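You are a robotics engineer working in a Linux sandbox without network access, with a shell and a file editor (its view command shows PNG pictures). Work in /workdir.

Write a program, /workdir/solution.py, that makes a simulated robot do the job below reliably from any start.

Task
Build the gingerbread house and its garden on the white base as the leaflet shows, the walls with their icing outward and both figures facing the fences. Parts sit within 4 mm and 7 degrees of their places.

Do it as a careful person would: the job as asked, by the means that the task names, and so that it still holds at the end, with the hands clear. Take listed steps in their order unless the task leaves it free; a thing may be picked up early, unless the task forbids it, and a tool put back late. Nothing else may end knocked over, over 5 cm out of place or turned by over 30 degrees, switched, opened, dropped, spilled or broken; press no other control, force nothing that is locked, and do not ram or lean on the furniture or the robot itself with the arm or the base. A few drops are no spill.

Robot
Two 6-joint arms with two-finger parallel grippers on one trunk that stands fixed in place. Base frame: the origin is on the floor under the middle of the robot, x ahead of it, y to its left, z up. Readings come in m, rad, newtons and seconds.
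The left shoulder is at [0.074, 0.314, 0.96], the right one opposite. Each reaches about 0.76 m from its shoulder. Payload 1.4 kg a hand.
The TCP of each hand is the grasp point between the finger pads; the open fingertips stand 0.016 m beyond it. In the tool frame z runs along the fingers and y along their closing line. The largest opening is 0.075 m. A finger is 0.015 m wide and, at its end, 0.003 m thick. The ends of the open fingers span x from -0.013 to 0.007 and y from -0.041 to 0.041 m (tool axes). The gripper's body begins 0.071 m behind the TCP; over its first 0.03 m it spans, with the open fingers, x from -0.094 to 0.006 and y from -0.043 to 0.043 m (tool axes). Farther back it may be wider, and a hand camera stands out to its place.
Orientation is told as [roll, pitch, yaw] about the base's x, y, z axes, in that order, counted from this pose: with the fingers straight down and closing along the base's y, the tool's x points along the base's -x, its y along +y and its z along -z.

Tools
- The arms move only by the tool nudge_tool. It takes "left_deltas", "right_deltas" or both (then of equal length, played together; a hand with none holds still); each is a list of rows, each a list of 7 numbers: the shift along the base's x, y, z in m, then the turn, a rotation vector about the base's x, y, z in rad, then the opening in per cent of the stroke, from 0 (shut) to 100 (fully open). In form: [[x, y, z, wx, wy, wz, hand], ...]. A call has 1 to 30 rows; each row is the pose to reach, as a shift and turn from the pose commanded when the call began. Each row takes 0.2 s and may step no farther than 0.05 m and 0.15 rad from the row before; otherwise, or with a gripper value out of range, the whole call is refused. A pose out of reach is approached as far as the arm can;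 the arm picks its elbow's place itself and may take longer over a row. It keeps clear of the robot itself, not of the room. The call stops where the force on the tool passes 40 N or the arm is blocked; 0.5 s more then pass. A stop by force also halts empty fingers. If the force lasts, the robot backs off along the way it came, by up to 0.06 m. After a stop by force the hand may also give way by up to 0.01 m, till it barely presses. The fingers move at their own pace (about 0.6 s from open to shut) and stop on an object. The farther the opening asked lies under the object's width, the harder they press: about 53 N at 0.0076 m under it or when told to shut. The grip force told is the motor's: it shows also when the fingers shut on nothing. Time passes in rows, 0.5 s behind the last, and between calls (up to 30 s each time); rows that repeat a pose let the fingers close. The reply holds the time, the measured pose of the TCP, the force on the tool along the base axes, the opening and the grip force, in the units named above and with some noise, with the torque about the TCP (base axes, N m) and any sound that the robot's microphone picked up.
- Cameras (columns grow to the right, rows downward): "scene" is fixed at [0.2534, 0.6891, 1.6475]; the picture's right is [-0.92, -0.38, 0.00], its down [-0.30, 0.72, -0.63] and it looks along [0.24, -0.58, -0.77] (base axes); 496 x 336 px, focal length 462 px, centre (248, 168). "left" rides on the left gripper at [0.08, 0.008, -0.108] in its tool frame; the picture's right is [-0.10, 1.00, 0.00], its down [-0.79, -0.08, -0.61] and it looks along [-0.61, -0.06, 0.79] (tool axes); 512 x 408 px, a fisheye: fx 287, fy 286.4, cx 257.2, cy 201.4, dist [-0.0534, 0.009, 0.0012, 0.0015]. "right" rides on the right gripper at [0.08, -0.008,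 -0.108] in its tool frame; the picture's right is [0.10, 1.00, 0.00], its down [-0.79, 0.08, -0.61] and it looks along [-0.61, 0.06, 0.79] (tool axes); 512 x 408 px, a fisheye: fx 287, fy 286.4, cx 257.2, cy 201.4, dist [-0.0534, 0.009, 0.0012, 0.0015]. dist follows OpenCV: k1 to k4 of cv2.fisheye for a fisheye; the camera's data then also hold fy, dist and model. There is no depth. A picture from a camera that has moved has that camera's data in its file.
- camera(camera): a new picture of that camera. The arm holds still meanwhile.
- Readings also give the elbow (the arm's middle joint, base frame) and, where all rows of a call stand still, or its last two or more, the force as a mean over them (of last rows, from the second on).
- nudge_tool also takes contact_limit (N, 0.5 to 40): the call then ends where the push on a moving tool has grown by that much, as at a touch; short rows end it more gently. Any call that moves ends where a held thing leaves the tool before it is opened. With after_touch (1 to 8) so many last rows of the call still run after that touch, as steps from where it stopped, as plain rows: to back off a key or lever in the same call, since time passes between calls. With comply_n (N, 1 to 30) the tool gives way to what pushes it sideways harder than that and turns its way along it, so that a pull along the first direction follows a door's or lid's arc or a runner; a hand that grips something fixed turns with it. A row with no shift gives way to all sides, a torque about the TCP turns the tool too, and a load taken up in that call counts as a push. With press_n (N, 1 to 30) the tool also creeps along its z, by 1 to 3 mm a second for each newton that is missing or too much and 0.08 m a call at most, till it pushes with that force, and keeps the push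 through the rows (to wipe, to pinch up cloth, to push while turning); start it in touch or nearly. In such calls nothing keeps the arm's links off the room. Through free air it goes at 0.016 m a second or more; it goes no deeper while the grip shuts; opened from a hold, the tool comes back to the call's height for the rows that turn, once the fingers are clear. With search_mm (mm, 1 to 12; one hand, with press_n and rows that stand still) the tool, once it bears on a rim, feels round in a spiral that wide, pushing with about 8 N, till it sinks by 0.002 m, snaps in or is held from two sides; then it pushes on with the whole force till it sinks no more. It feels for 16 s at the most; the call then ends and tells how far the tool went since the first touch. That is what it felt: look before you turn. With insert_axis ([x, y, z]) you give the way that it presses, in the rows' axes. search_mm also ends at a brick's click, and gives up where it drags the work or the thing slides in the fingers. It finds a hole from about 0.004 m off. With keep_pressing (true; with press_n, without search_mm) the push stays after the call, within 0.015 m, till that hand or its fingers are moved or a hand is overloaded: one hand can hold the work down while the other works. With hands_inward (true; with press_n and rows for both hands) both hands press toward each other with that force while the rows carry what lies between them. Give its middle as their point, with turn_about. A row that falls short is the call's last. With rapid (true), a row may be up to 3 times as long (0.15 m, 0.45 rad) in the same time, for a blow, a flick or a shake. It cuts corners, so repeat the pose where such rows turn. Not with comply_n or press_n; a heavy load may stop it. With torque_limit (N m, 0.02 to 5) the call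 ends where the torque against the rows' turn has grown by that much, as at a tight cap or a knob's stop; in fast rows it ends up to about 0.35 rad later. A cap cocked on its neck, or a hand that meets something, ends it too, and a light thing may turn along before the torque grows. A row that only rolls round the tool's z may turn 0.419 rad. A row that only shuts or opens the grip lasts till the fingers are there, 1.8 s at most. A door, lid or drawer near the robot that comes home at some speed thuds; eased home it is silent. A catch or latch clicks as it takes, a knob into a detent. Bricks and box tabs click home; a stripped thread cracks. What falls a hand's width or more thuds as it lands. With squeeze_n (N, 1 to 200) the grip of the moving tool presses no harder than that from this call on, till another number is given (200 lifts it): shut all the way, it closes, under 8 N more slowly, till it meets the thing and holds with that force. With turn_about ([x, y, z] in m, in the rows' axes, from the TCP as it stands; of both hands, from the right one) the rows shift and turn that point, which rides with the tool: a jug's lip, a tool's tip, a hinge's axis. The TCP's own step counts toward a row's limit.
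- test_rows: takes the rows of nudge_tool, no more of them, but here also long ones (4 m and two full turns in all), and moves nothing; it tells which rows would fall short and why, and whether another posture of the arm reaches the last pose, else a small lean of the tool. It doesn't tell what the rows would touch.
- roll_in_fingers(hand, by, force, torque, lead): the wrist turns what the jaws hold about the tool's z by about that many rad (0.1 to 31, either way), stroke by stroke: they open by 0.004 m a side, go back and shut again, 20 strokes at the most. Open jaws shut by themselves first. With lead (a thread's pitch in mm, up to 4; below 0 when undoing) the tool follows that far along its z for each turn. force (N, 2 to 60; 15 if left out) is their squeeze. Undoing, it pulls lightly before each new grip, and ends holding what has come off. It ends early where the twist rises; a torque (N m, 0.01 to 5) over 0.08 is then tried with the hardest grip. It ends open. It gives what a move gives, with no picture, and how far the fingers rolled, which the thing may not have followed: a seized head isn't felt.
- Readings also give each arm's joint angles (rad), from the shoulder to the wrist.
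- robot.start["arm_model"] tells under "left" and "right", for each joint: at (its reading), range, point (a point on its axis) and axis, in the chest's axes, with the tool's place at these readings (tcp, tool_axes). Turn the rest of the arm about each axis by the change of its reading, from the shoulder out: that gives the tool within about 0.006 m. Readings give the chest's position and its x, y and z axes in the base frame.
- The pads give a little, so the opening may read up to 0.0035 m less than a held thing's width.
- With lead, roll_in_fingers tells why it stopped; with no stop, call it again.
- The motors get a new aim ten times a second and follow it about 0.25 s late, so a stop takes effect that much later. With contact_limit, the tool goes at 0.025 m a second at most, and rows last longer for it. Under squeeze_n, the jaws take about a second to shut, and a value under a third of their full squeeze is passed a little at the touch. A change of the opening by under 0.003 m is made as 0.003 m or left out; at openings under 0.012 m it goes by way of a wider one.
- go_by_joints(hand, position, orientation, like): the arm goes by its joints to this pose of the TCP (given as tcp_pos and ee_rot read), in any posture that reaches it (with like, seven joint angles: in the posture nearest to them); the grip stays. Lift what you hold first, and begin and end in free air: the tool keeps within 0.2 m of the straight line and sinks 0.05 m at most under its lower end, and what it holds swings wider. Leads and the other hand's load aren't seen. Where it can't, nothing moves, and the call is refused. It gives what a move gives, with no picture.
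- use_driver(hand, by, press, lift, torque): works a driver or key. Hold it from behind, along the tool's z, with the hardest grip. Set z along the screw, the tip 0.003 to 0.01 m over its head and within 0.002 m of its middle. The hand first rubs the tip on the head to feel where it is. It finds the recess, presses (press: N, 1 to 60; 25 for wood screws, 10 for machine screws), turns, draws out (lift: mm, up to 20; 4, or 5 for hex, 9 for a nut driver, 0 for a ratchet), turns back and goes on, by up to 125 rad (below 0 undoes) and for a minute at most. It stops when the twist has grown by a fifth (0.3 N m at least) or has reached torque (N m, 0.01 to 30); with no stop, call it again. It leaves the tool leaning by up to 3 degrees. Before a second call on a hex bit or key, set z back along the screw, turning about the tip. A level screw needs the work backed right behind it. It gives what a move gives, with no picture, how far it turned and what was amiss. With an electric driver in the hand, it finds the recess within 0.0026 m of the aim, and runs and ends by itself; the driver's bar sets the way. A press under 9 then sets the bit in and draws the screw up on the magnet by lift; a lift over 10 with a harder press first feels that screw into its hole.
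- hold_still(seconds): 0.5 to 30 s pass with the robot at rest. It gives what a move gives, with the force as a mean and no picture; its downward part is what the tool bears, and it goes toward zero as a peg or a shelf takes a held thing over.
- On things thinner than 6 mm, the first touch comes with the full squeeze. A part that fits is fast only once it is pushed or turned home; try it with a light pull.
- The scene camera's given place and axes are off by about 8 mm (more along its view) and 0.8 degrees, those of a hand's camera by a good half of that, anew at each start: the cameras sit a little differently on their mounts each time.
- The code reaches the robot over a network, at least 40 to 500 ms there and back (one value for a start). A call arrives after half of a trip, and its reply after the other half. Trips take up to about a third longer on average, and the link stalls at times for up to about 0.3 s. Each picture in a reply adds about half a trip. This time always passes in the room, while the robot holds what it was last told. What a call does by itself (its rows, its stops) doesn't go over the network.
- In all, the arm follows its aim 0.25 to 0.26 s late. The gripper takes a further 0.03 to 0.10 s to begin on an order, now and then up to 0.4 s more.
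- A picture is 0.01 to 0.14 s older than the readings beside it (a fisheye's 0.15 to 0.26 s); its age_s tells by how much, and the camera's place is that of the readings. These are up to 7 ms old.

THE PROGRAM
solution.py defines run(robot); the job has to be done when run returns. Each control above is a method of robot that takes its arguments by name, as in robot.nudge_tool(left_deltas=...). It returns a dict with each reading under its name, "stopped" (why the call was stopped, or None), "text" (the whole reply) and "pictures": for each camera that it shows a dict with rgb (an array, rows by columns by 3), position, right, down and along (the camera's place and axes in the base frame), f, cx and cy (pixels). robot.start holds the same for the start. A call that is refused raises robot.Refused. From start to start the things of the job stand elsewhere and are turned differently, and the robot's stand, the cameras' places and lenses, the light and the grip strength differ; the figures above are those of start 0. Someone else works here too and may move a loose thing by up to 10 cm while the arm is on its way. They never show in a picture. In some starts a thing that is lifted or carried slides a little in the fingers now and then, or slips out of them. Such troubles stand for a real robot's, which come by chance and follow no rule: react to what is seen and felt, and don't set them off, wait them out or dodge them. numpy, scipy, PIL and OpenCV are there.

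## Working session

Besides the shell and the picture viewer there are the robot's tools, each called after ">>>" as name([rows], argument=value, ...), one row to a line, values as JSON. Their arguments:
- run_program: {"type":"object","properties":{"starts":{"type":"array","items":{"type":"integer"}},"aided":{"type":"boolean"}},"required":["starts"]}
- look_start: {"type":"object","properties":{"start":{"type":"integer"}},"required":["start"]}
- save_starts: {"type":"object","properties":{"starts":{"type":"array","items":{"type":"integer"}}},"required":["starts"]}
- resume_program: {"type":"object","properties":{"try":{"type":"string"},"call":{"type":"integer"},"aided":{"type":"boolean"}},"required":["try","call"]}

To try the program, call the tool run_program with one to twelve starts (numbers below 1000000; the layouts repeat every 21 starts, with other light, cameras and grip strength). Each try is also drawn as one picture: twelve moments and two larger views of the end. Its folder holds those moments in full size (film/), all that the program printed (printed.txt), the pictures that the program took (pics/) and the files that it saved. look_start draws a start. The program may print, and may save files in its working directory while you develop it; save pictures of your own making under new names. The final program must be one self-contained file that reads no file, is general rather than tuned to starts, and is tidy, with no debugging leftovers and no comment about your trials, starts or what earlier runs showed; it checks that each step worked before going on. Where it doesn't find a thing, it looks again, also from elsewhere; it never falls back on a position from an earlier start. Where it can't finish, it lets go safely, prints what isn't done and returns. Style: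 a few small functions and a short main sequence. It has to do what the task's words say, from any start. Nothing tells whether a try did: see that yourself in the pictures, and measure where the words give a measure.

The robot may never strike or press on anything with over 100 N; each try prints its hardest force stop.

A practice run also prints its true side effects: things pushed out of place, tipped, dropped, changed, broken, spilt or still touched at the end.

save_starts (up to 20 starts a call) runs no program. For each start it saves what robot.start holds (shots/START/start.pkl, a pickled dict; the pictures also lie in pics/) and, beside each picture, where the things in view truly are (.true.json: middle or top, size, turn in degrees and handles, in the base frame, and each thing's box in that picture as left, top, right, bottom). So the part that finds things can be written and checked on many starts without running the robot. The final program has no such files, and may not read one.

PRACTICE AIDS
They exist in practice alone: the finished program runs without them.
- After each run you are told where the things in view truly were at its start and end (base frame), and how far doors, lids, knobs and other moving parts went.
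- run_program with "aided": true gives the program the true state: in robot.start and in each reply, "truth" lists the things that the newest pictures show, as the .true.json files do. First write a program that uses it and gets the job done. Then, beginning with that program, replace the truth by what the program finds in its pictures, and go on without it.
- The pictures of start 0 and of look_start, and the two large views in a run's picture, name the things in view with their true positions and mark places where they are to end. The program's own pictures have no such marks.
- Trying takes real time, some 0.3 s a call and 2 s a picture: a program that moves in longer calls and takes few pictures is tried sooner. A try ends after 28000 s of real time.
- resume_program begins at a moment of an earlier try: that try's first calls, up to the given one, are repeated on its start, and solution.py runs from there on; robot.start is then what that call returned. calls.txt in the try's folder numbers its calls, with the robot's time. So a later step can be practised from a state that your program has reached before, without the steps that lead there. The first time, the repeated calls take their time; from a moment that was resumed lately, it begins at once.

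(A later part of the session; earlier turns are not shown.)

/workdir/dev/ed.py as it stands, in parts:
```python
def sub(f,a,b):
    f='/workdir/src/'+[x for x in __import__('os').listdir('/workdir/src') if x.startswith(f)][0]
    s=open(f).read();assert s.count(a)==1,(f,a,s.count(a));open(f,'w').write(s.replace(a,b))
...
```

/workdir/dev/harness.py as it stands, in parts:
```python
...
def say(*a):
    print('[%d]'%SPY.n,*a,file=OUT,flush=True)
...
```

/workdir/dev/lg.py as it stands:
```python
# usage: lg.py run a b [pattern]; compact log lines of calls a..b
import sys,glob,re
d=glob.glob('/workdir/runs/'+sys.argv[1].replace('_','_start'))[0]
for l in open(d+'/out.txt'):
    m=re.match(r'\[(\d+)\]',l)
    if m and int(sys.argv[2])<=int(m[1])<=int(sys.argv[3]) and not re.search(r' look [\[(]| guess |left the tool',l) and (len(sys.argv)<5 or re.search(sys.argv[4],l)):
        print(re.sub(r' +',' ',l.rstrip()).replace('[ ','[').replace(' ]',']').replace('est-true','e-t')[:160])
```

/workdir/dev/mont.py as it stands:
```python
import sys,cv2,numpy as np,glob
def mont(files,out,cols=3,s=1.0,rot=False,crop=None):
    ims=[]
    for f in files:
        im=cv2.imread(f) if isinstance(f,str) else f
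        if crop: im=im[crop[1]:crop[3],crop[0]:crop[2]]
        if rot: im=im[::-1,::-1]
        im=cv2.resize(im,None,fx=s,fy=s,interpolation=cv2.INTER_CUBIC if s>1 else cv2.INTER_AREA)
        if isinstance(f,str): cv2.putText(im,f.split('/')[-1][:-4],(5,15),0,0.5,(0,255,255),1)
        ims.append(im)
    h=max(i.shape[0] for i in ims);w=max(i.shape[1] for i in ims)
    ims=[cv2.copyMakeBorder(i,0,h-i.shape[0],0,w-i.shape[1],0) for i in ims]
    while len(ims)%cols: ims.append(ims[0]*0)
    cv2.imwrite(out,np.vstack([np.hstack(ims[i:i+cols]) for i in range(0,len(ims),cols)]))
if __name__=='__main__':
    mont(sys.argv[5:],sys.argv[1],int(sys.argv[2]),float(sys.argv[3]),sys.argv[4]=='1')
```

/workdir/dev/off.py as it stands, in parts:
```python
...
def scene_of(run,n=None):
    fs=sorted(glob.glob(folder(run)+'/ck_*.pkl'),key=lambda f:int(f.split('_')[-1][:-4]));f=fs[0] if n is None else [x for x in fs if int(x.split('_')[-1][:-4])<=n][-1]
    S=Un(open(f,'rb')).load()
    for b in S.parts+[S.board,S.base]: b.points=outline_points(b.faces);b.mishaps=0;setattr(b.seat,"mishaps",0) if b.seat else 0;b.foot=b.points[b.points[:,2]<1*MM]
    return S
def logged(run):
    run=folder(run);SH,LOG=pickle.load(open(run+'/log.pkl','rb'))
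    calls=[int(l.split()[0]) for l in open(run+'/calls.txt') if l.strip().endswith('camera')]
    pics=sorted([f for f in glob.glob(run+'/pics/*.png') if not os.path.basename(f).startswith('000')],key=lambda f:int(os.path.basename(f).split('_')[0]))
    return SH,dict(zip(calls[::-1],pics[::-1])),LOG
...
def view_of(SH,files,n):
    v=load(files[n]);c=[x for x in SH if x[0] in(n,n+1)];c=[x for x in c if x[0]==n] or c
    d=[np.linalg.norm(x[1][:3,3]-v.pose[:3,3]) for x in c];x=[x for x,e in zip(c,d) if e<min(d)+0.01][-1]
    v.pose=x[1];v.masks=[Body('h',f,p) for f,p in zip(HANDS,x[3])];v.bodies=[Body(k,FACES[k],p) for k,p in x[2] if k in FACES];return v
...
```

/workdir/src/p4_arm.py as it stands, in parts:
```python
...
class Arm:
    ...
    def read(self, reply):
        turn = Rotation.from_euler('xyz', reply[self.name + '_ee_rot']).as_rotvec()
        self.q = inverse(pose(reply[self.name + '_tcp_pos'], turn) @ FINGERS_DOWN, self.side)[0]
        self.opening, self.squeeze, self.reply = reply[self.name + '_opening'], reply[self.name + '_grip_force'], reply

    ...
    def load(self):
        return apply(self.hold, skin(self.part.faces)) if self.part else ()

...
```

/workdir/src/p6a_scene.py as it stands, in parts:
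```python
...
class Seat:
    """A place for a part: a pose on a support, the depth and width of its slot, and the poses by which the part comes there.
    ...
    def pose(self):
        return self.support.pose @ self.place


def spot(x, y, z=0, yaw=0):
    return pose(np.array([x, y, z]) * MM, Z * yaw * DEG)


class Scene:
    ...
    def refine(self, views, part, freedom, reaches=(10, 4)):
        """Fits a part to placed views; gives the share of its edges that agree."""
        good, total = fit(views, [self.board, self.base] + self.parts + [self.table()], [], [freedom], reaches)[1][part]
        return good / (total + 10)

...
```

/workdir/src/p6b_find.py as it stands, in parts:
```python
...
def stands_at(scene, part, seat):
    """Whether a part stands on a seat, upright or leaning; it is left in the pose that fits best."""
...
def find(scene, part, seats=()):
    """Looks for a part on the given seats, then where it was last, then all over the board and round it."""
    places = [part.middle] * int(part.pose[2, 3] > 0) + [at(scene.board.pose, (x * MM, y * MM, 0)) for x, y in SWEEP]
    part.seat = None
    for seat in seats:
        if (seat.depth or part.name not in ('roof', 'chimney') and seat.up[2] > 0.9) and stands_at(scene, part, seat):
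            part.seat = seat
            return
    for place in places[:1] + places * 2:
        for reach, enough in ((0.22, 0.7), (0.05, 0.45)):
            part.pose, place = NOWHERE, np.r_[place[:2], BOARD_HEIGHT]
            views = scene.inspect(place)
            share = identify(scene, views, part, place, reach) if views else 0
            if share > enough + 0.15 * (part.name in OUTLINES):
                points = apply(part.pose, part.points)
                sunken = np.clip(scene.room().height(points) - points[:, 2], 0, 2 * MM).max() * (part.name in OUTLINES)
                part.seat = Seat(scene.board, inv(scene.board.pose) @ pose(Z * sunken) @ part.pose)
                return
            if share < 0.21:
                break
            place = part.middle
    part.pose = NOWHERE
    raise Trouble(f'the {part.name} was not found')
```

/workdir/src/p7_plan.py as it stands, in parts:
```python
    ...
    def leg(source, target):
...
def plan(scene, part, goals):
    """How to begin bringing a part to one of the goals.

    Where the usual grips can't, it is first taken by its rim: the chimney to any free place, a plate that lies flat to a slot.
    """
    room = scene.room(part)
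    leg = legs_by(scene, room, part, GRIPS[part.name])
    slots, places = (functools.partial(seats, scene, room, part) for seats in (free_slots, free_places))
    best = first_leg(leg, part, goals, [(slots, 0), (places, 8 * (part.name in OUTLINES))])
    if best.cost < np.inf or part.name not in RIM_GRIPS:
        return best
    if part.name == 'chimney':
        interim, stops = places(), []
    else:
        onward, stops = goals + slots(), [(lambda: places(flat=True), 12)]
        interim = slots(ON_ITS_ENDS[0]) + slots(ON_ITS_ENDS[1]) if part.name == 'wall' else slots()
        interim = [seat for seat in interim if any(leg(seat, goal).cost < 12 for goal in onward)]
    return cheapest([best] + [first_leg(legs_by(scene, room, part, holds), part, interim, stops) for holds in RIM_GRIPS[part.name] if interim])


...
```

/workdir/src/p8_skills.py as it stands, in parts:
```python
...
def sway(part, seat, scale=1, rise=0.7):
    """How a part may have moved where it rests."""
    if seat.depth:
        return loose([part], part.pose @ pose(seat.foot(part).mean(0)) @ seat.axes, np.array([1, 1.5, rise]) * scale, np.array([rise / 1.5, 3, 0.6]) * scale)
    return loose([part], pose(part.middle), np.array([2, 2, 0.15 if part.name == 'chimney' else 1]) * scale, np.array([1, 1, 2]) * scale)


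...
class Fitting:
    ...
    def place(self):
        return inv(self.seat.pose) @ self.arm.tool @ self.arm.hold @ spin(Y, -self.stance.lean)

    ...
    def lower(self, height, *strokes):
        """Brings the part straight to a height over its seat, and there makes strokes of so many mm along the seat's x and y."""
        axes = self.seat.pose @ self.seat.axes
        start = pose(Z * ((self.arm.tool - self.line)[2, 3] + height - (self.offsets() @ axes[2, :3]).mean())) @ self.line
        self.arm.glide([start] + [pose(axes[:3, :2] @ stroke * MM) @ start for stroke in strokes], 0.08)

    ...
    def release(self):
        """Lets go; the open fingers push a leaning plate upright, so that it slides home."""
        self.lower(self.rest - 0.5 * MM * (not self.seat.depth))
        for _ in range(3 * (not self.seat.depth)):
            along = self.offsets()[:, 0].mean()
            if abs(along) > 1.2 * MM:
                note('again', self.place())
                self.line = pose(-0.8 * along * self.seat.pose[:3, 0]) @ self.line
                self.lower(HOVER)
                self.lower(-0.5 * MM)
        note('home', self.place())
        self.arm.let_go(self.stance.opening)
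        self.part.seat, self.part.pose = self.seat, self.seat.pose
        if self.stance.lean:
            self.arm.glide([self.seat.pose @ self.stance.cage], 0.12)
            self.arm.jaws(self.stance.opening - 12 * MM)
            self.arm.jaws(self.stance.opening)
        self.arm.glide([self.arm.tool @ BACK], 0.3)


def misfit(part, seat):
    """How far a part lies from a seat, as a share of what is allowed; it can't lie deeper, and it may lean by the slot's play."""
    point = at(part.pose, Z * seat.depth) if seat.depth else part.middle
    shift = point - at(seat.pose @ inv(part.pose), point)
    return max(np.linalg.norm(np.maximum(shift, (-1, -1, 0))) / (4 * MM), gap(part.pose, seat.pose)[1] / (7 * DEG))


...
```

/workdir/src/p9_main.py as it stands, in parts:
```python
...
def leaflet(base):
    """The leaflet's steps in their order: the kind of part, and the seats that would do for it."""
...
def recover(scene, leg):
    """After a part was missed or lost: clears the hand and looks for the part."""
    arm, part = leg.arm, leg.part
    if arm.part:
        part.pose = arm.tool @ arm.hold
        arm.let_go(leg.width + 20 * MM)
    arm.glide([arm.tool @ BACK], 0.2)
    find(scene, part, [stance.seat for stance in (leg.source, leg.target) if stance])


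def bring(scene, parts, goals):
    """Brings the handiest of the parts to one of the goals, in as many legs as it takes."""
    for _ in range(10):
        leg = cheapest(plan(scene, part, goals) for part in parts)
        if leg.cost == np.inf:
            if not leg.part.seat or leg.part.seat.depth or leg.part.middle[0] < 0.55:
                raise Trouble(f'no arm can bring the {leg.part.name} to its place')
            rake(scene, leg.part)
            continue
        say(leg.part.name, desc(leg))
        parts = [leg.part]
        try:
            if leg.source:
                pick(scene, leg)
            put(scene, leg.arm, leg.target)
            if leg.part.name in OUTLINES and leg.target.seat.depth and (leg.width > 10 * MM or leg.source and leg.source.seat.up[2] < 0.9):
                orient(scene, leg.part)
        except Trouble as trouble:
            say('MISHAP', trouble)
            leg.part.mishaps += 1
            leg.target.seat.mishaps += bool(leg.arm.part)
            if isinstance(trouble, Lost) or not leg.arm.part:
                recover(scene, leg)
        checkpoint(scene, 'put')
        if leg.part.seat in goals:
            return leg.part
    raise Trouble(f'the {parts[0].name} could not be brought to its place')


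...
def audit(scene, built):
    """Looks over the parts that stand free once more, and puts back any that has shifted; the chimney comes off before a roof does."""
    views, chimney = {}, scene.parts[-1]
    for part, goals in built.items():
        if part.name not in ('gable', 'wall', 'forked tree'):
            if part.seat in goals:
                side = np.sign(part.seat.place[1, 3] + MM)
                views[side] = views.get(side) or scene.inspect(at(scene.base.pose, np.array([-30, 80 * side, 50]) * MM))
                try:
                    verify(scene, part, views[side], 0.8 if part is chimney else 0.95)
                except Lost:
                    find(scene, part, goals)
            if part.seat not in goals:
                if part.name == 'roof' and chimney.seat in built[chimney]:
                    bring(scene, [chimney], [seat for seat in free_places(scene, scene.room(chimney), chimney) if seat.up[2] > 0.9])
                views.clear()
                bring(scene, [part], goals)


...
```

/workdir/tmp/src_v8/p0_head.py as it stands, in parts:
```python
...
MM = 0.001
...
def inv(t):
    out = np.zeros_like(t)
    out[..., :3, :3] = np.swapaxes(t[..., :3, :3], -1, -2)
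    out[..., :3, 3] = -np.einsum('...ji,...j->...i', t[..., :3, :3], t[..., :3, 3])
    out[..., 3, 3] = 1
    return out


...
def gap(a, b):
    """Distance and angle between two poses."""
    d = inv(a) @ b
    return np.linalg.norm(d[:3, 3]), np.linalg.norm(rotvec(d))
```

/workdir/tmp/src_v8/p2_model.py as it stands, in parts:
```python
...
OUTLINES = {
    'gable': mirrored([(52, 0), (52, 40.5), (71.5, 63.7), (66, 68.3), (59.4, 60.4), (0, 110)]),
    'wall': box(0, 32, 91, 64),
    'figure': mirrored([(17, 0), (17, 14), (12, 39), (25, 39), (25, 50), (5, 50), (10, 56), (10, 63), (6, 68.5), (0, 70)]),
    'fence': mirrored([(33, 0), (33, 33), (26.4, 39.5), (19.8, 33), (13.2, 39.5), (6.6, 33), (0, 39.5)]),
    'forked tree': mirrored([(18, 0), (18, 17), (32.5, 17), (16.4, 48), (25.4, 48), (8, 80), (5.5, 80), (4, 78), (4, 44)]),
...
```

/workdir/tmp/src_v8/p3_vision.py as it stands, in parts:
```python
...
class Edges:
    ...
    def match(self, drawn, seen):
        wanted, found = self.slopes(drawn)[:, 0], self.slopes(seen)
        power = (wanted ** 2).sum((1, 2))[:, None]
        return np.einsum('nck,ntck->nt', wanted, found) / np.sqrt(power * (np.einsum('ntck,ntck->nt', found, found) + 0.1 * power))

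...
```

View /workdir/tmp/raw.png

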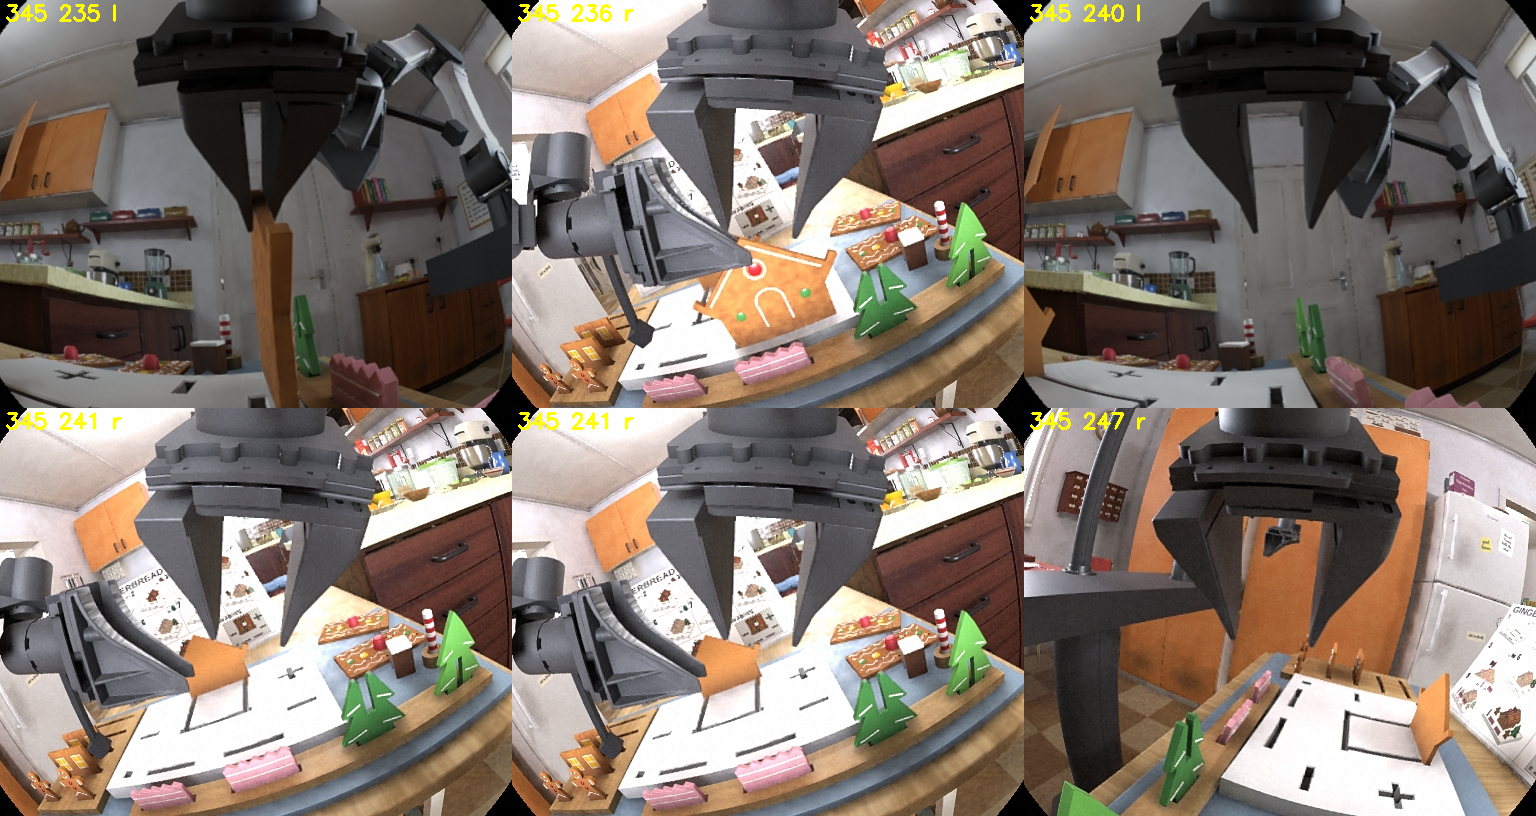

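```bash
cd /workdir && cat > tmp/s2.py <<'E'
import glob,re,numpy as np
for d in sorted(glob.glob('/workdir/runs/04[3457]*')):
    cur=None;prev=None;ev=[]
    for l in open(d+'/out.txt'):
        m=re.match(r'\[(\d+)\] ([a-z ]+) \[.*cam',l)
        if m: cur=m[2]
        if 'lifted' in l: prev=np.zeros(6);first=True
        m=re.match(r'\[(\d+)\]\s+hold .*?([\d.]+) N \[(.*?)\] \[(.*?)\]',l)
        if m and prev is not None:
            v=np.array(m[3].split()+m[4].split(),float)
            dz=v[2]-prev[2]
            if dz<-4.5: ev.append('%s%s@%s %.0f(%sN)'%(cur[:4],'' if first else '*',m[1],dz,m[2]))
            prev=v;first=False
        if 'is lost' in l: ev.append('LOST %s@%s'%(cur[:4],l[1:l.index(']')]))
    if ev: print(d[-12:],' '.join(ev))
E
python3 tmp/s2.py | cut -c1-250; python3 dev/lg.py 047_352 440 460 | cut -c1-150; python3 dev/lg.py 047_336 598 612 | cut -c1-150; grep -n "would meet" -r runs/047_start336/log.pkl | head -1
```

```text
043_start273 gabl@159 -9(3.3N)
043_start276 gabl*@121 -5(4.0N) poin@474 -12(3.3N)
043_start278 gabl@167 -8(2.9N) figu@589 -9(5.7N)
043_start282 gabl@221 -9(3.6N) wall*@353 -6(4.4N) fork@582 -5(3.7N)
043_start286 gabl@128 -10(3.7N) fenc@586 -5(4.2N)
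043_start290 gabl@84 -19(4.3N)
043_start291 gabl*@149 -6(3.5N) LOST roof@355
044_start294 gabl@177 -12(3.4N)
044_start302 gabl@138 -6(4.1N) fork@362 -14(3.6N) figu@472 -6(4.6N) figu@502 -5(4.6N)
044_start303 gabl@273 -11(2.4N)
044_start306 LOST roof@356
044_start307 gabl@136 -9(3.4N) LOST wall@313
044_start308 LOST wall@184
044_start310 gabl@120 -15(3.5N)
044_start313 poin@664 -10(4.7N)
045_start315 gabl@161 -14(3.3N) LOST roof@321 figu@499 -11(4.9N) figu*@542 -7(4.9N)
045_start317 gabl@97 -5(3.8N)
045_start318 chim@350 -25(7.8N) poin@414 -5(3.8N)
045_start320 gabl@160 -9(3.6N) LOST chim@418
045_start324 gabl@261 -10(3.7N)
045_start325 gabl@278 -5(4.3N)
045_start327 LOST chim@362
045_start328 gabl@81 -7(3.9N) gabl@119 -19(4.1N) gabl@159 -6(4.3N)
045_start331 gabl@149 -11(3.5N)
047_start336 gabl@166 -12(3.9N)
047_start339 gabl@176 -6(4.1N) figu@520 -13(3.7N)
047_start341 gabl@82 -8(3.7N) gabl@160 -10(3.5N) LOST roof@376 roof@400 -5(2.6N) LOST roof@405 chim@483 -8(15.5N)
047_start345 gabl@224 -11(3.0N) LOST gabl@247
047_start346 wall@338 -5(4.6N)
047_start348 chim*@494 -6(7.1N)
047_start349 gabl@96 -5(3.9N) gabl@131 -9(3.9N) LOST roof@266
047_start351 roof*@239 -5(2.8N) fork@348 -6(3.9N)
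047_start352 gabl@156 -13(3.3N) LOST roof@353 LOST roof@371 LOST chim@455 fork@594 -11(3.8N)
047_start354 wall@238 -6(3.5N)
[444] hold 0.72 4.0 N [3. -0.2 0.5] [-0.2 -0.3 -0.4] | e-t [2.6 4.8 -0.5] yaw 1.6 tilt 40/40
[444] hover [0.1 2.2 4.4] [-0. -0.7 -0.3]
[445] home [-0.1 -0.6 2.7] [-0.1 -0.7 -0.4]
[449] placed 0.80 off 0.38 [-1.3 0.5 -0.4] [0.2 -0.4 -0.3] | e-t [2.2 5.5 -0.3] yaw 1.8 tilt 40/40
[449] CHECKPOINT put real 2715 cpu 328 clock 1325
[449] chimney [0. 0. 25.] r c7.3 tilt 23 camdn lean 0/0 open 46/46 to [-92. 0.]
[455] rest 0.00 [0. 0. 0.] [-0. -0. 0.] | e-t [-23. 54. 0.2] yaw 2.8 tilt 0/0
[455] MISHAP the chimney is lost
[460] CHECKPOINT put real 2853 cpu 368 clock 1385
[460] chimney [0. 0. 25.] r c7.9 tilt 8 camdn lean 0/0 open 46/46 to [-92. -136.]
[599] cage [3.4 -0.3 -0.5] [0.2 0.3 0.4]
[600] cage [0. 1.9 0.6] [-0.2 0.1 0.1]
[601] pinch 31.9 > 11.0 mm 6.6 N 1.3 s
[602] lifted 11.0 mm 5.3 N
[607] MISHAP the robot is in the way of its left arm
[607] CHECKPOINT put real 3584 cpu 434 clock 1815
[607] stick [0. 0. 51.] r c6.0 tilt 49 camdn lean 0/0 open 31/31 to [-85. 120.]grep: runs/047_start336/log.pkl: binary file matches
```

```bash
cd /workdir && for r in 354 355 346; do python3 dev/lg.py 047_$r 0 900 "roof \[|chimney \[|AUDIT|placed.*tilt (39|40|41)/|again|home" | awk '/roof \[/{f=1} /forked|chimney \[/{c++} {if(f)print}' | grep -v "home" | cut -c1-130 | head -14; echo; done; cat dev/final.py; sed -n '70,100p' dev/harness.py
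```

```text
[260] roof [0. 0. 18.] r c4.4 tilt 48 camdn lean 0/0 open 40/40 to [35. 30.]
[279] again [1.4 -0.9 -0.4] [-0.2 -0.6 -0.5]
[284] placed 0.76 off 0.30 [-1.1 0.2 -0.7] [-0.2 -0.3 0.2] | e-t [-1.3 -5.1 -1.] yaw -0.1 tilt 40/40
[284] roof [0. 0. 19.] r c3.1 tilt 15 camdn lean 0/0 open 40/40 to [35. -30.]
[316] again [1.3 0.3 2.6] [0.1 0.1 -0.]
[322] placed 0.84 off 0.42 [-1.6 -0.5 0.1] [-0.2 0.1 -0.] | e-t [-2.4 -4. 0.] yaw -0.4 tilt 40/40
[322] chimney [0. 0. 25.] r c5.2 tilt 27 camdn lean 0/0 open 50/50 to [35. 0.]
[350] again [3.5 -0.2 3.1] [0.1 -0.7 0.2]
[578] AUDIT
[583] placed 0.87 off 0.57 [-1.9 -0.7 -1.2] [-0.2 0.2 -0.] | e-t [-1.6 -4.9 -0.8] yaw -0.5 tilt 40/40
[588] placed 0.90 off 0.36 [-0.8 -1.1 -0.7] [-0.2 0.1 -0.] | e-t [-2.6 -3.4 -0.2] yaw -0.4 tilt 40/40

[288] roof [0. 0. 18.] r c3.4 tilt 48 camdn lean 0/0 open 40/40 to [35. 30.]
[314] placed 0.66 off 0.15 [0. -0.1 -0.8] [-0. 0.1 -0.4] | e-t [-6.5 -20.6 -0.8] yaw -2.0 tilt 40/40
[314] roof [0. 0. 18.] r c3.1 tilt 20 camdn lean 0/0 open 40/40 to [35. -30.]
[343] placed 0.81 off 0.25 [0.3 -0.9 -0.2] [0.3 -0.2 0.1] | e-t [-11. -19.1 0.1] yaw -1.3 tilt 40/40
[343] chimney [0. 0. 25.] r c4.0 tilt 51 camdn lean 0/0 open 46/46 to [35. 0.]
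[365] again [-1.6 -0.4 0.7] [-0.3 0.3 -0.2]
[593] AUDIT
[599] placed 0.87 off 0.41 [-1.3 -0.3 -1.3] [-0.2 0. 0.] | e-t [-7.3 -20.2 -1.1] yaw -1.5 tilt 40/40
[603] placed 0.89 off 0.20 [0.5 -0.5 0.4] [-0.2 -0. -0.] | e-t [-10.1 -20. 0.3] yaw -1.6 tilt 40/40

[363] roof [0. 0. 18.] r c6.0 tilt 3 camdn lean 0/0 open 40/40 to [-68. 56.]
[405] roof [0. 0. 18.] l c3.1 tilt 12 camdn lean 0/0 open 40/40 to [35. 30.]
[432] placed 0.84 off 0.34 [-1.1 -0.8 -0.2] [-0.1 0.1 -0.1] | e-t [-7. -10.2 0.] yaw -0.1 tilt 40/40
[432] roof [0. 0. 18.] r c3.3 tilt 31 camdn lean 0/0 open 40/40 to [35. -30.]
[459] placed 0.83 off 0.37 [1.3 -0.6 -0.1] [-0.1 0.1 0.1] | e-t [-6.9 -10. 0.] yaw 0.1 tilt 40/40
[459] chimney [0. 0. 25.] r c5.2 tilt 39 camup lean 0/0 open 46/46 to [35. 0.]
[728] AUDIT
[733] placed 0.83 off 0.32 [-0.3 -1. -0.8] [-0.1 0.3 0.] | e-t [-5.3 -9.9 -0.4] yaw -0.0 tilt 40/40
[738] placed 0.91 off 0.21 [0.5 0.1 -1.1] [0.1 -0. -0.] | e-t [-6.2 -9.4 -1.2] yaw -0.1 tilt 40/40

# builds the tidy program from the sources
import glob,re,sys
out=[]
for l in ''.join(open(f).read() for f in sorted(glob.glob('/workdir/src/p*.py'))).splitlines():
    if re.match(r'\s*(note|say|checkpoint)\(',l) or l.endswith('#D'): continue
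    if '#F ' in l: l=re.match(r'\s*',l)[0]+l.split('#F ')[1]
    out.append(l)
open(sys.argv[1],'w').write('\n'.join(out)+'\n')
    b=next((x for t in L for x in t if 'house base' in x['name']),None)
    if not b: return
    B=pose(np.array(b['centre'])-Z*0.011,Z*(b['yaw']+90)*DEG);out=''
    for name,c in [('gable',(84.5,0,63)),('gable',(-14.5,0,63)),('wall',(35,44.5,40)),('wall',(35,-44.5,40)),('roof',(35,38.2,101.7)),('roof',(35,-38.2,101.7)),('chimney',(35,0,136)),('forked',(40,-114,48)),('pointed',(40,-114,54.8)),('figure',(-45,-114,43)),('figure',(0,112,43)),('stick',(-85,120,43)),('fence',(-90,52,27.8)),('fence',(-90,-52,27.8))]:
        e=next((e for t in L for e in [sorted(((at(inv(B),x['centre'])*1e3-c,x) for x in t if name in x['name']),key=lambda e:np.linalg.norm(e[0]))] if e and np.linalg.norm(e[0][0])<25),None)
        out+=' %s %s'%(name[:3],'MISSING' if not e else '%.1f/%d'%(np.linalg.norm(e[0][0]),max(abs((e[0][1]['yaw']-b['yaw']+45)%90-45)*(name!='stick'),abs(e[0][1]['tilt']-40*(name=='roof')))))
    say('SCORE',out,'base moved %.1f'%(1e3*np.linalg.norm(np.array(b['centre'])-[x for t in L for x in t if 'house base' in x['name']][-1]['centre'])))
```

```bash
cd /workdir && cat > tmp/s3.py <<'E'
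import pickle,numpy as np,sys
np.set_printoptions(precision=1,suppress=True,linewidth=200)
SH,LOG=pickle.load(open('/workdir/runs/%s/log.pkl'%sys.argv[1].replace('_','_start'),'rb'))
for n,kw,r in LOG:
    if int(sys.argv[2])<=n<=int(sys.argv[3]):
        k=[a for a in kw if 'deltas' in a]
        if not k: continue
        h=k[0][:-7];rows=np.array(kw[k[0]])
        print(n,h,len(rows),'last',rows[-1,:3]*1e3,np.degrees(rows[-1,3:6]),'g%.0f'%rows[-1,6],'tcp',np.array(r[h+'_tcp_pos'])*1e3,np.degrees(r[h+'_ee_rot']),'F',r[h+'_wrist_force'],r[h+'_opening'],r[h+'_grip_force'],np.degrees(r[h+'_joint angles']))
        if len(sys.argv)>4: print(rows[:,:3].T*1e3)
E
python3 tmp/s3.py 047_345 233 239 1
```

```text
233 left 12 last [ 0.3 -0.5  0.7] [-0.1 -0.2 -0. ] g9 tcp [ 463.4 -158.3  881.4] [ -6.7 -75.3 -86. ] F [0.8, 0.0, -0.7] 0.0067 3.6 [ 36.8  52.3   0.   81.  -18.2  36.5 -18.9]
[[ 5.8  9.4  4.2  2.7  1.2  0.4 -0.4 -1.2 -2.  -2.  -2.   0.3]
 [ 5.2  8.7  3.7  2.2  0.8  0.1 -0.6 -1.3 -2.  -2.  -2.  -0.5]
 [22.3 35.4 11.1  6.1  1.1 -1.4 -3.9 -6.4 -8.9 -8.9 -8.9  0.7]]
234 left 12 last [-0.3  0.3 -1.2] [ 0.   0.1 -0. ] g9 tcp [ 463.  -158.1  879.8] [ -6.9 -75.3 -85.9] F [0.7, -0.8, -0.5] 0.0067 3.8 [ 36.8  52.4   0.   81.3 -18.7  36.5 -18.7]
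[[  5.9   8.9   3.3   1.8   0.3  -0.5  -1.3  -2.1  -2.9  -2.9  -2.9  -0.3]
 [  5.2   9.4   4.7   3.2   1.8   1.1   0.4  -0.3  -0.9  -0.9  -0.9   0.3]
 [ 22.8  34.2   8.6   3.5  -1.5  -4.   -6.5  -9.  -11.5 -11.5 -11.5  -1.2]]
237 left 5 last [-0.2  0.9 -6.3] [ 0.1 -0.1  0.1] g9 tcp [ 462.2 -156.2  874.8] [ -7.4 -75.2 -85.2] F [-1.3, 1.8, -0.8] 0.0067 3.1 [ 36.7  52.5   0.   82.1 -19.4  36.5 -18.8]
[[ -2.1  -2.2  -2.2  -2.2  -0.2]
 [  1.6   1.6   1.6   1.6   0.9]
 [-13.1 -16.2 -16.2 -16.2  -6.3]]
238 left 1 last [-0.5  0.8  1.6] [0.  0.2 0. ] g36 tcp [ 462.2 -156.2  874.8] [ -7.5 -75.2 -85.2] F [-1.0, 0.6, 0.5] 0.0267 0.1 [ 36.7  52.5   0.   82.1 -19.5  36.5 -18.7]
[[-0.5]
 [ 0.8]
 [ 1.6]]
239 left 8 last [ 0.6 43.2 12.2] [-0.1 -0.  -0.1] g36 tcp [ 462.3 -113.5  885.1] [ -6.5 -75.4 -86.3] F [-0.5, 0.0, -0.9] 0.0267 0.0 [ 32.7  46.6   0.   90.3 -19.4  32.8 -22. ]
[[ 1.7  1.8  0.4  0.5  0.5  0.5  0.5  0.6]
 [10.5 19.2 28.8 37.4 46.1 46.1 46.1 43.2]
 [10.8 13.1 13.4 15.8 18.2 18.2 18.2 12.2]]
```

```bash
cd /workdir && grep -n "BASE\b\|BASE_SLOTS\|BASE_TOP\|THICK =\|'gable'" src/p2_model.py | cut -c1-220; python3 - <<'E'
import json,glob
for n in (269,270,275,276,280,281):
    for f in glob.glob('/workdir/runs/047_start345/pics/%03d_*.json'%n): print(f[-16:], list(json.load(open(f)).keys())[:12])
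E
grep -n "" runs/047_start345/calls.txt | sed -n '1,3p'; python3 - <<'E'
import cv2,numpy as np
a=cv2.imread('/workdir/runs/047_start345/pics/275_left.png');b=cv2.imread('/workdir/runs/047_start345/pics/276_right.png')
a=np.rot90(a,2);b=np.rot90(b,2)
cv2.imwrite('/workdir/tmp/z.png',np.hstack([cv2.resize(np.ascontiguousarray(a[170:408,160:380]),None,fx=3,fy=3),cv2.resize(np.ascontiguousarray(b[170:408,120:380]),None,fx=3,fy=3)]))
E
```

```text
8:BASE_TOP, RACK_TOP, GROOVE, THICK = 22, 10, 14, 7
97:    'gable': mirrored([(52, 0), (52, 40.5), (71.5, 63.7), (66, 68.3), (59.4, 60.4), (0, 110)]),
111:    'gable': plate(OUTLINES['gable'], DOUGH, [(stroke((2 * s, 101.7), (54 * s, 57.6)), WHITE) for s in (1, -1)]
128:BASE_SLOTS = [(84.5, 0, 8, 106), (-14.5, 0, 8, 106), (35, 44.5, 99, 8), (35, -44.5, 99, 8), (40, -114, 8, 38), (40, -114, 38, 8),
130:BASE = slotted(box(0, 0, 220, 300), BASE_TOP, BASE_SLOTS, WHITE, 1.2)
131:RACKED = [('gable', 75, 245), ('gable', 20, 245), ('wall', -35, 245), ('wall', -90, 245), ('figure', -150, 203), ('figure', -150, 287),
cs/269_left.json ['position', 'right', 'down', 'along', 'f', 'cx', 'cy', 'fy', 'dist', 'model', 'age_s']
s/270_right.json ['position', 'right', 'down', 'along', 'f', 'cx', 'cy', 'fy', 'dist', 'model', 'age_s']
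cs/275_left.json ['position', 'right', 'down', 'along', 'f', 'cx', 'cy', 'fy', 'dist', 'model', 'age_s']
s/276_right.json ['position', 'right', 'down', 'along', 'f', 'cx', 'cy', 'fy', 'dist', 'model', 'age_s']
cs/280_left.json ['position', 'right', 'down', 'along', 'f', 'cx', 'cy', 'fy', 'dist', 'model', 'age_s']
s/281_right.json ['position', 'right', 'down', 'along', 'f', 'cx', 'cy', 'fy', 'dist', 'model', 'age_s']
1:1 1.8 s nudge_tool
2:2 3.4 s nudge_tool
3:3 7.0 s nudge_tool
```

View /workdir/tmp/z.png

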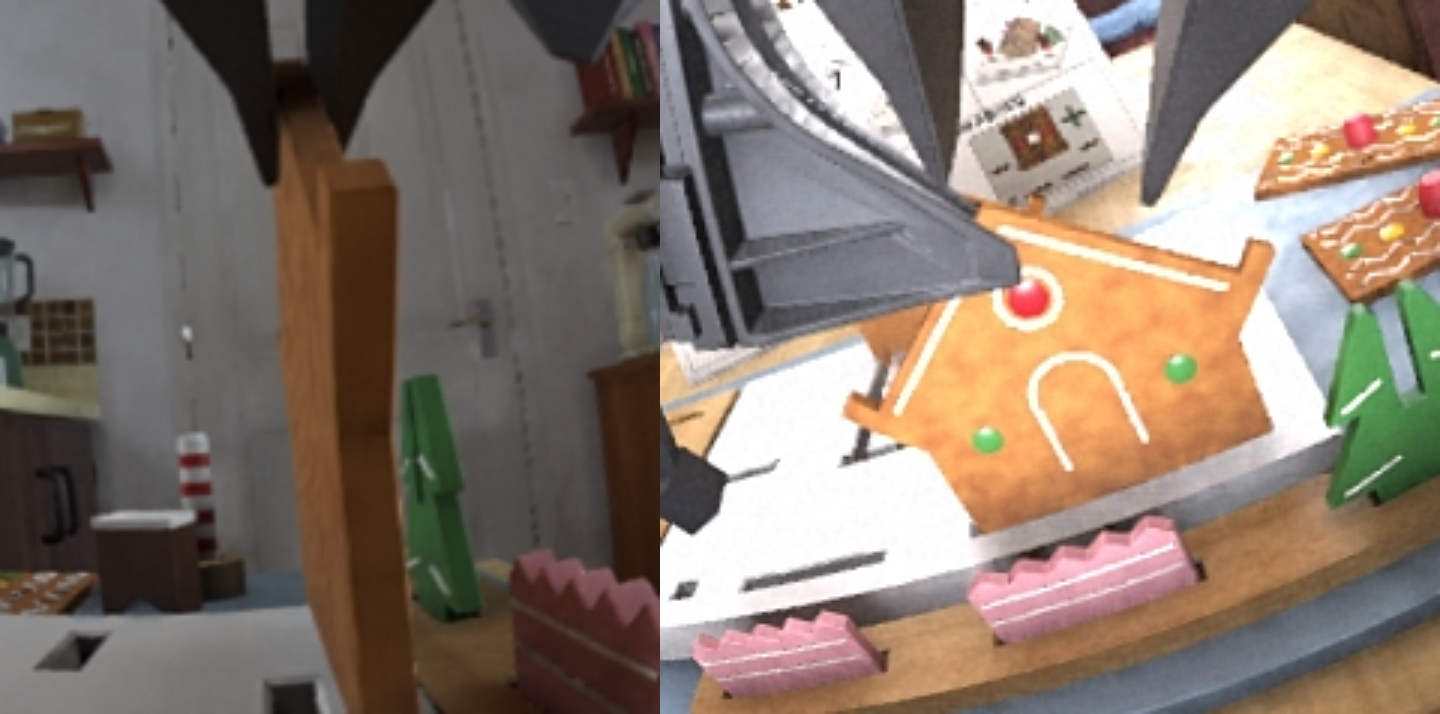

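```bash
cd /workdir && cat dev/ed.py; cat tmp/e14.py | head -12; cat dev/off.py | head -40; for r in 036_215:163 039_215:205 039_226:152 040_236:175 042_254:333 042_257:188 043_273:493 043_276:223 043_278:190 043_282:221 044_303:186 045_320:175 045_331:244 045_333:105 047_341:186 047_345:66; do n=${r#*:}; echo -n "$r "; python3 dev/lg.py ${r%:*} $n $((n+45)) "home" | head -1; done
```

```text
def sub(f,a,b):
    f='/workdir/src/'+[x for x in __import__('os').listdir('/workdir/src') if x.startswith(f)][0]
    s=open(f).read();assert s.count(a)==1,(f,a,s.count(a));open(f,'w').write(s.replace(a,b))
def cut(f,a,b,new):
    f='/workdir/src/'+[x for x in __import__('os').listdir('/workdir/src') if x.startswith(f)][0]
    s=open(f).read();i=s.index(a);j=s.index(b,i) if b else len(s);open(f,'w').write(s[:i]+new+s[j:])
exec(open('/workdir/dev/ed.py').read())
sub('p7',"def free_places(scene, room, part):","def free_places(scene, room, part, flat=False):")
sub('p7',"    rests = [pose()] + ON_ITS_SIDES if part.name == 'chimney' else [pose()]\n","    rests = ON_ITS_SIDES[2:] if flat else [pose()] + ON_ITS_SIDES * (part.name == 'chimney')\n")
sub('p7',"(0.75 if part.name == 'roof' else 0.99)","(0.75 if flat or part.name == 'roof' else 0.99)")
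cut('p7','def plan(','def cheapest','''def first_leg(leg, part, goals, stops):
    """The first leg of the cheapest way to one of the goals; the part is set down on the way, at a toll, if a new grip pays."""
    best = cheapest(leg(part.seat, goal) for goal in goals)
    best = best._replace(cost=best.cost + 4 * part.mishaps * (not part.seat))
    for places, toll in stops:
        for stop in places() if best.cost > 7 + toll else ():
            first = leg(part.seat, stop)
            if first.cost + toll + 3 < best.cost:
# offline helpers: scene from a checkpoint, placed views from the log
exec(open('/workdir/dev/base.py').read())
FACES=dict(SHAPES,board=BOARD,base=BASE,table=TABLE)
class Un(pickle.Unpickler):
    def persistent_load(s,p): return None if p=='spy' else globals()[p[1:]] if p[0]=='c' else FACES[p[1:]]
def folder(run): return glob.glob('/workdir/runs/'+run.replace('_','_start'))[0]
def scene_of(run,n=None):
    fs=sorted(glob.glob(folder(run)+'/ck_*.pkl'),key=lambda f:int(f.split('_')[-1][:-4]));f=fs[0] if n is None else [x for x in fs if int(x.split('_')[-1][:-4])<=n][-1]
    S=Un(open(f,'rb')).load()
    for b in S.parts+[S.board,S.base]: b.points=outline_points(b.faces);b.mishaps=0;setattr(b.seat,"mishaps",0) if b.seat else 0;b.foot=b.points[b.points[:,2]<1*MM]
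    return S
def logged(run):
    run=folder(run);SH,LOG=pickle.load(open(run+'/log.pkl','rb'))
    calls=[int(l.split()[0]) for l in open(run+'/calls.txt') if l.strip().endswith('camera')]
    pics=sorted([f for f in glob.glob(run+'/pics/*.png') if not os.path.basename(f).startswith('000')],key=lambda f:int(os.path.basename(f).split('_')[0]))
    return SH,dict(zip(calls[::-1],pics[::-1])),LOG
HANDS=[PALM]+FINGERS+[PALM]+FINGERS+[CAMERA]+[CUBE]*8
def view_of(SH,files,n):
    v=load(files[n]);c=[x for x in SH if x[0] in(n,n+1)];c=[x for x in c if x[0]==n] or c
    d=[np.linalg.norm(x[1][:3,3]-v.pose[:3,3]) for x in c];x=[x for x,e in zip(c,d) if e<min(d)+0.01][-1]
    v.pose=x[1];v.masks=[Body('h',f,p) for f,p in zip(HANDS,x[3])];v.bodies=[Body(k,FACES[k],p) for k,p in x[2] if k in FACES];return v
def note(tag,t=None,part=None): print('  ',tag,'' if t is None else '%s %s'%(t[:3,3]*1e3,rotvec(t)/DEG))
def scene_at(run,n):
    class R: pass
    r=R();r.start=pickle.load(open('/workdir/shots/0/start.pkl','rb'));S=Scene(r);SH,files,LOG=logged(run);x=[x for x in SH if x[0]<=n][-1]
    for b,(k,p) in zip([S.board,S.base]+S.parts,x[2]): b.pose=p
    return S,SH,files
036_215:163 [187] home [1.5 -1. 0.9] [-0.1 -0.1 -0.]
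039_215:205 [230] home [0.3 -0.7 -0.5] [-0.2 -0.1 -0.1]
039_226:152 [177] home [2.9 -2.6 0.6] [0.1 -0.5 0.1]
040_236:175 042_254:333 [352] home [-0.4 -0.7 2.8] [0.4 0.2 0.2]
042_257:188 [214] home [1.4 -0.8 0.2] [-0.3 -0.1 -0.]
043_273:493 [507] home [-1. 1.5 0.9] [0.4 -0.3 0.2]
043_276:223 [234] home [1.1 0.4 0.] [-0. 0.2 -0.1]
043_278:190 [218] home [-0.4 -0.2 -0.2] [0.2 0.2 -0.1]
043_282:221 [238] home [-0.2 1.1 -0.] [0.2 -0.4 0.1]
044_303:186 [202] home [-0. 0.1 1.1] [0.2 -0. -0.]
045_320:175 [205] home [-0.2 -1.2 -0.1] [-0.1 -0. 0.]
045_331:244 [268] home [0. -0.6 0.6] [-0.7 -0.2 0.3]
045_333:105 [120] home [-1.2 0.4 2.1] [0.1 0. -0.1]
047_341:186 [217] home [0.6 -1.2 2.7] [0. -0.2 0.1]
047_345:66 [91] home [0.1 -0. -0.2] [-0.9 0.1 0.3]
```

```bash
cd /workdir && cp -r src tmp/src_v9 && cat > tmp/e15.py <<'E'
exec(open('/workdir/dev/ed.py').read())
sub('p7',"(places, 8 * (part.name in OUTLINES))","(places, 8 * (part.name in OUTLINES) + 4 * (part.name == 'gable'))")
sub('p8',"""        self.lower(self.rest - 0.5 * MM * (not self.seat.depth))
""","""        home = self.rest if self.seat.depth else -2 * MM if self.part.name in OUTLINES else -0.5 * MM
        self.lower(home)
""")
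sub('p8',"""                self.lower(-0.5 * MM)
""","""                self.lower(home)
""")
sub('p9',"0.8 if part is chimney else 0.95","0.95 if part.seat.depth else 0.8")
sub('p9',"""    find(scene, part, [stance.seat for stance in (leg.source, leg.target) if stance])""",
"""    find(scene, part, [part.seat] if part.seat else [stance.seat for stance in (leg.source, leg.target) if stance])""")
sub('p9',"""            say('MISHAP', trouble)
""","""            say('MISHAP', trouble)
            print(f'Trying again, as {trouble}.')
""")
sub('p6b',"""        if (seat.depth or part.name not in ('roof', 'chimney') and seat.up[2] > 0.9) and stands_at(scene, part, seat):
            part.seat = seat
""","""        on_house, on_edge = seat.place[2, 3] > 50 * MM, part.name not in ('roof', 'chimney') and seat.up[2] > 0.9
        if (seat.depth or on_house or on_edge) and stands_at(scene, part, seat):
            part.seat = seat if seat.depth or misfit(part, seat) < 0.6 else Seat(seat.support, inv(seat.support.pose) @ part.pose)
""")
E
python3 tmp/e15.py && cat dev/base.py && cat > tmp/t15.py <<'E'
exec(open('/workdir/dev/off.py').read())
for run,ck,k,ns in (('047_349',253,None,(269,271,273,275,277,279)),('047_341',382,None,(407,408,409,410,411,412))):
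    S=scene_of(run,ck);SH,files,LOG=logged(run)
    ns=[n for n in sorted(files) if n>=ns[0]][:2];V=[view_of(SH,files,n) for n in ns]
    L=leaflet(S.base)
    for step,kind in ((4,'roof'),(5,'roof'),(6,'chimney')):
        seat=L[step][1][0]
        there=[p for p in S.parts if p.name==kind and gap(p.pose,seat.pose)[0]<0.01]
        part=there[0] if there else [p for p in S.parts if p.name==kind and p.pose[2,3]<0.8][0]
        old=part.pose
        for dx in (0,7):
            part.pose=seat.pose@spot(dx,0)
            print(run,ns,step,'there' if there else 'empty',dx,'%.2f'%S.refine(V,part,sway(part,seat,2),(14,8,4)),'%.2f'%misfit(part,seat))
        part.pose=old
E
python3 tmp/t15.py
```

```text
import sys,pickle,json,glob,os,time
for f in [os.path.basename(f)[:-3] for f in sorted(glob.glob("/workdir/src/p*.py"))]: exec(compile(open(f'/workdir/src/{f}.py').read().replace('        self.colour = np.array(colour, np.float32)','        self.colour = np.array(colour, np.float32);self.corners=[corners,*holes]'),f,'exec'))
sys.path.insert(0,'/workdir/dev')
from mont import mont
np.set_printoptions(precision=1,suppress=True,linewidth=200)
def toolof(r,n): return pose(r[n+'_tcp_pos'],Rotation.from_euler('xyz',r[n+'_ee_rot']).as_rotvec())@FINGERS_DOWN
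ORG={0:(.61,.05),1:(.51,-.1),2:(.46,-.1),3:(.56,-.05),4:(.56,-.05),5:(.61,0),6:(.46,-.05),7:(.46,-.05),8:(.56,0),9:(.61,-.1),10:(.56,-.05),11:(.46,0),12:(.56,-.05),13:(.61,.05),14:(.51,0),15:(.51,.1),16:(.61,0),17:(.56,0),18:(.51,-.05),19:(.51,-.1)}
MOUNT={'left':pose(np.array([79.9,7.7,-106.75])*MM,np.array([-496.7,-547.4,1601.8])*MM),'right':pose(np.array([79.9,-7.2,-106.7])*MM,np.array([-533.8,-483.7,1415.2])*MM)}
def load(f):
    p=json.load(open(f[:-4]+'.json'));p['rgb']=cv2.imread(f)[...,::-1];return View(p)
def kit(start):
    K=pose((*ORG[start%21],0.752))
    return [Body('board',BOARD,K),Body('base',BASE,K)]+[Body(k,SHAPES[k],K@pose((x*MM,y*MM,0))) for k,x,y in RACKED]
def overlay(view,bodies,s=2,rot=True,gain=1.0):
    c,d,o=render(view,bodies)
    im=cv2.resize(np.clip(view.rgb*180*gain,0,255).astype(np.uint8),None,fx=s,fy=s,interpolation=cv2.INTER_CUBIC)
    c=cv2.resize(c,im.shape[1::-1],interpolation=cv2.INTER_NEAREST)
    e=np.zeros(im.shape[:2],bool);e[:,:-1]|=abs(np.diff(c,axis=1)).sum(2)>0.03;e[:-1]|=abs(np.diff(c,axis=0)).sum(2)>0.03
    im[e]=im[e]*0.4+np.array((0,255,255))*0.6
    im=im[...,::-1]
    return np.ascontiguousarray(im[::-1,::-1] if rot and view.dist is not None else im)
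def rect(view,o,a,b,ra,rb,res,step=10):
    A,B=np.meshgrid(np.arange(ra[0],ra[1],res),np.arange(rb[0],rb[1],res))
    P=np.array(o)+(A[...,None]*np.array(a)+B[...,None]*np.array(b))*MM
    uv=view.project(P.reshape(-1,3)).reshape(*A.shape,2).astype(np.float32)
    im=np.clip(cv2.remap(view.rgb*180,uv[...,0],uv[...,1],cv2.INTER_CUBIC),0,255).astype(np.uint8)[...,::-1].copy();ov=im.copy()
    for v in np.arange(np.ceil(ra[0]/step)*step,ra[1],step):
        x=int(round((v-ra[0])/res));cv2.line(ov,(x,0),(x,im.shape[0]),(255,255,0),1);cv2.putText(im,'%d'%v,(x+2,12),0,0.38,(255,255,255),1)
    for v in np.arange(np.ceil(rb[0]/step)*step,rb[1],step):
        y=int(round((v-rb[0])/res));cv2.line(ov,(0,y),(im.shape[1],y),(255,255,0),1);cv2.putText(im,'%d'%v,(2,y-2),0,0.38,(255,255,255),1)
    return cv2.addWeighted(im,0.75,ov,0.25,0)
def scatter(x,y,c=None,size=(300,220),title=''):
    im=np.full((size[1],size[0],3),255,np.uint8);x=np.array(x,float);y=np.array(y,float)
    x0,x1,y0,y1=x.min(),x.max()+1e-9,y.min(),y.max()+1e-9
    for i in range(len(x)):
        cv2.circle(im,(int(15+(x[i]-x0)/(x1-x0)*(size[0]-30)),int(size[1]-20-(y[i]-y0)/(y1-y0)*(size[1]-40))),3,(0,0,255) if c is not None and c[i]>0 else (255,0,0),-1)
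    cv2.putText(im,'%s y %.1f..%.1f'%(title,y0,y1),(4,12),0,0.42,(0,0,0),1);cv2.putText(im,'x %.2f..%.2f'%(x0,x1),(4,size[1]-4),0,0.42,(0,0,0),1);cv2.rectangle(im,(0,0),(size[0]-1,size[1]-1),(0,0,0))
    return im
047_349 [270, 272] 4 empty 0 0.02 0.67
047_349 [270, 272] 4 empty 7 0.04 1.68
047_349 [270, 272] 5 empty 0 0.07 1.63
047_349 [270, 272] 5 empty 7 0.07 2.15
047_349 [270, 272] 6 empty 0 0.01 0.27
047_349 [270, 272] 6 empty 7 0.05 2.21
047_341 [410, 412] 4 there 0 0.50 0.25
047_341 [410, 412] 4 there 7 0.53 1.70
047_341 [410, 412] 5 empty 0 0.04 1.05
047_341 [410, 412] 5 empty 7 0.09 3.40
047_341 [410, 412] 6 empty 0 0.05 0.55
047_341 [410, 412] 6 empty 7 0.06 3.52
```

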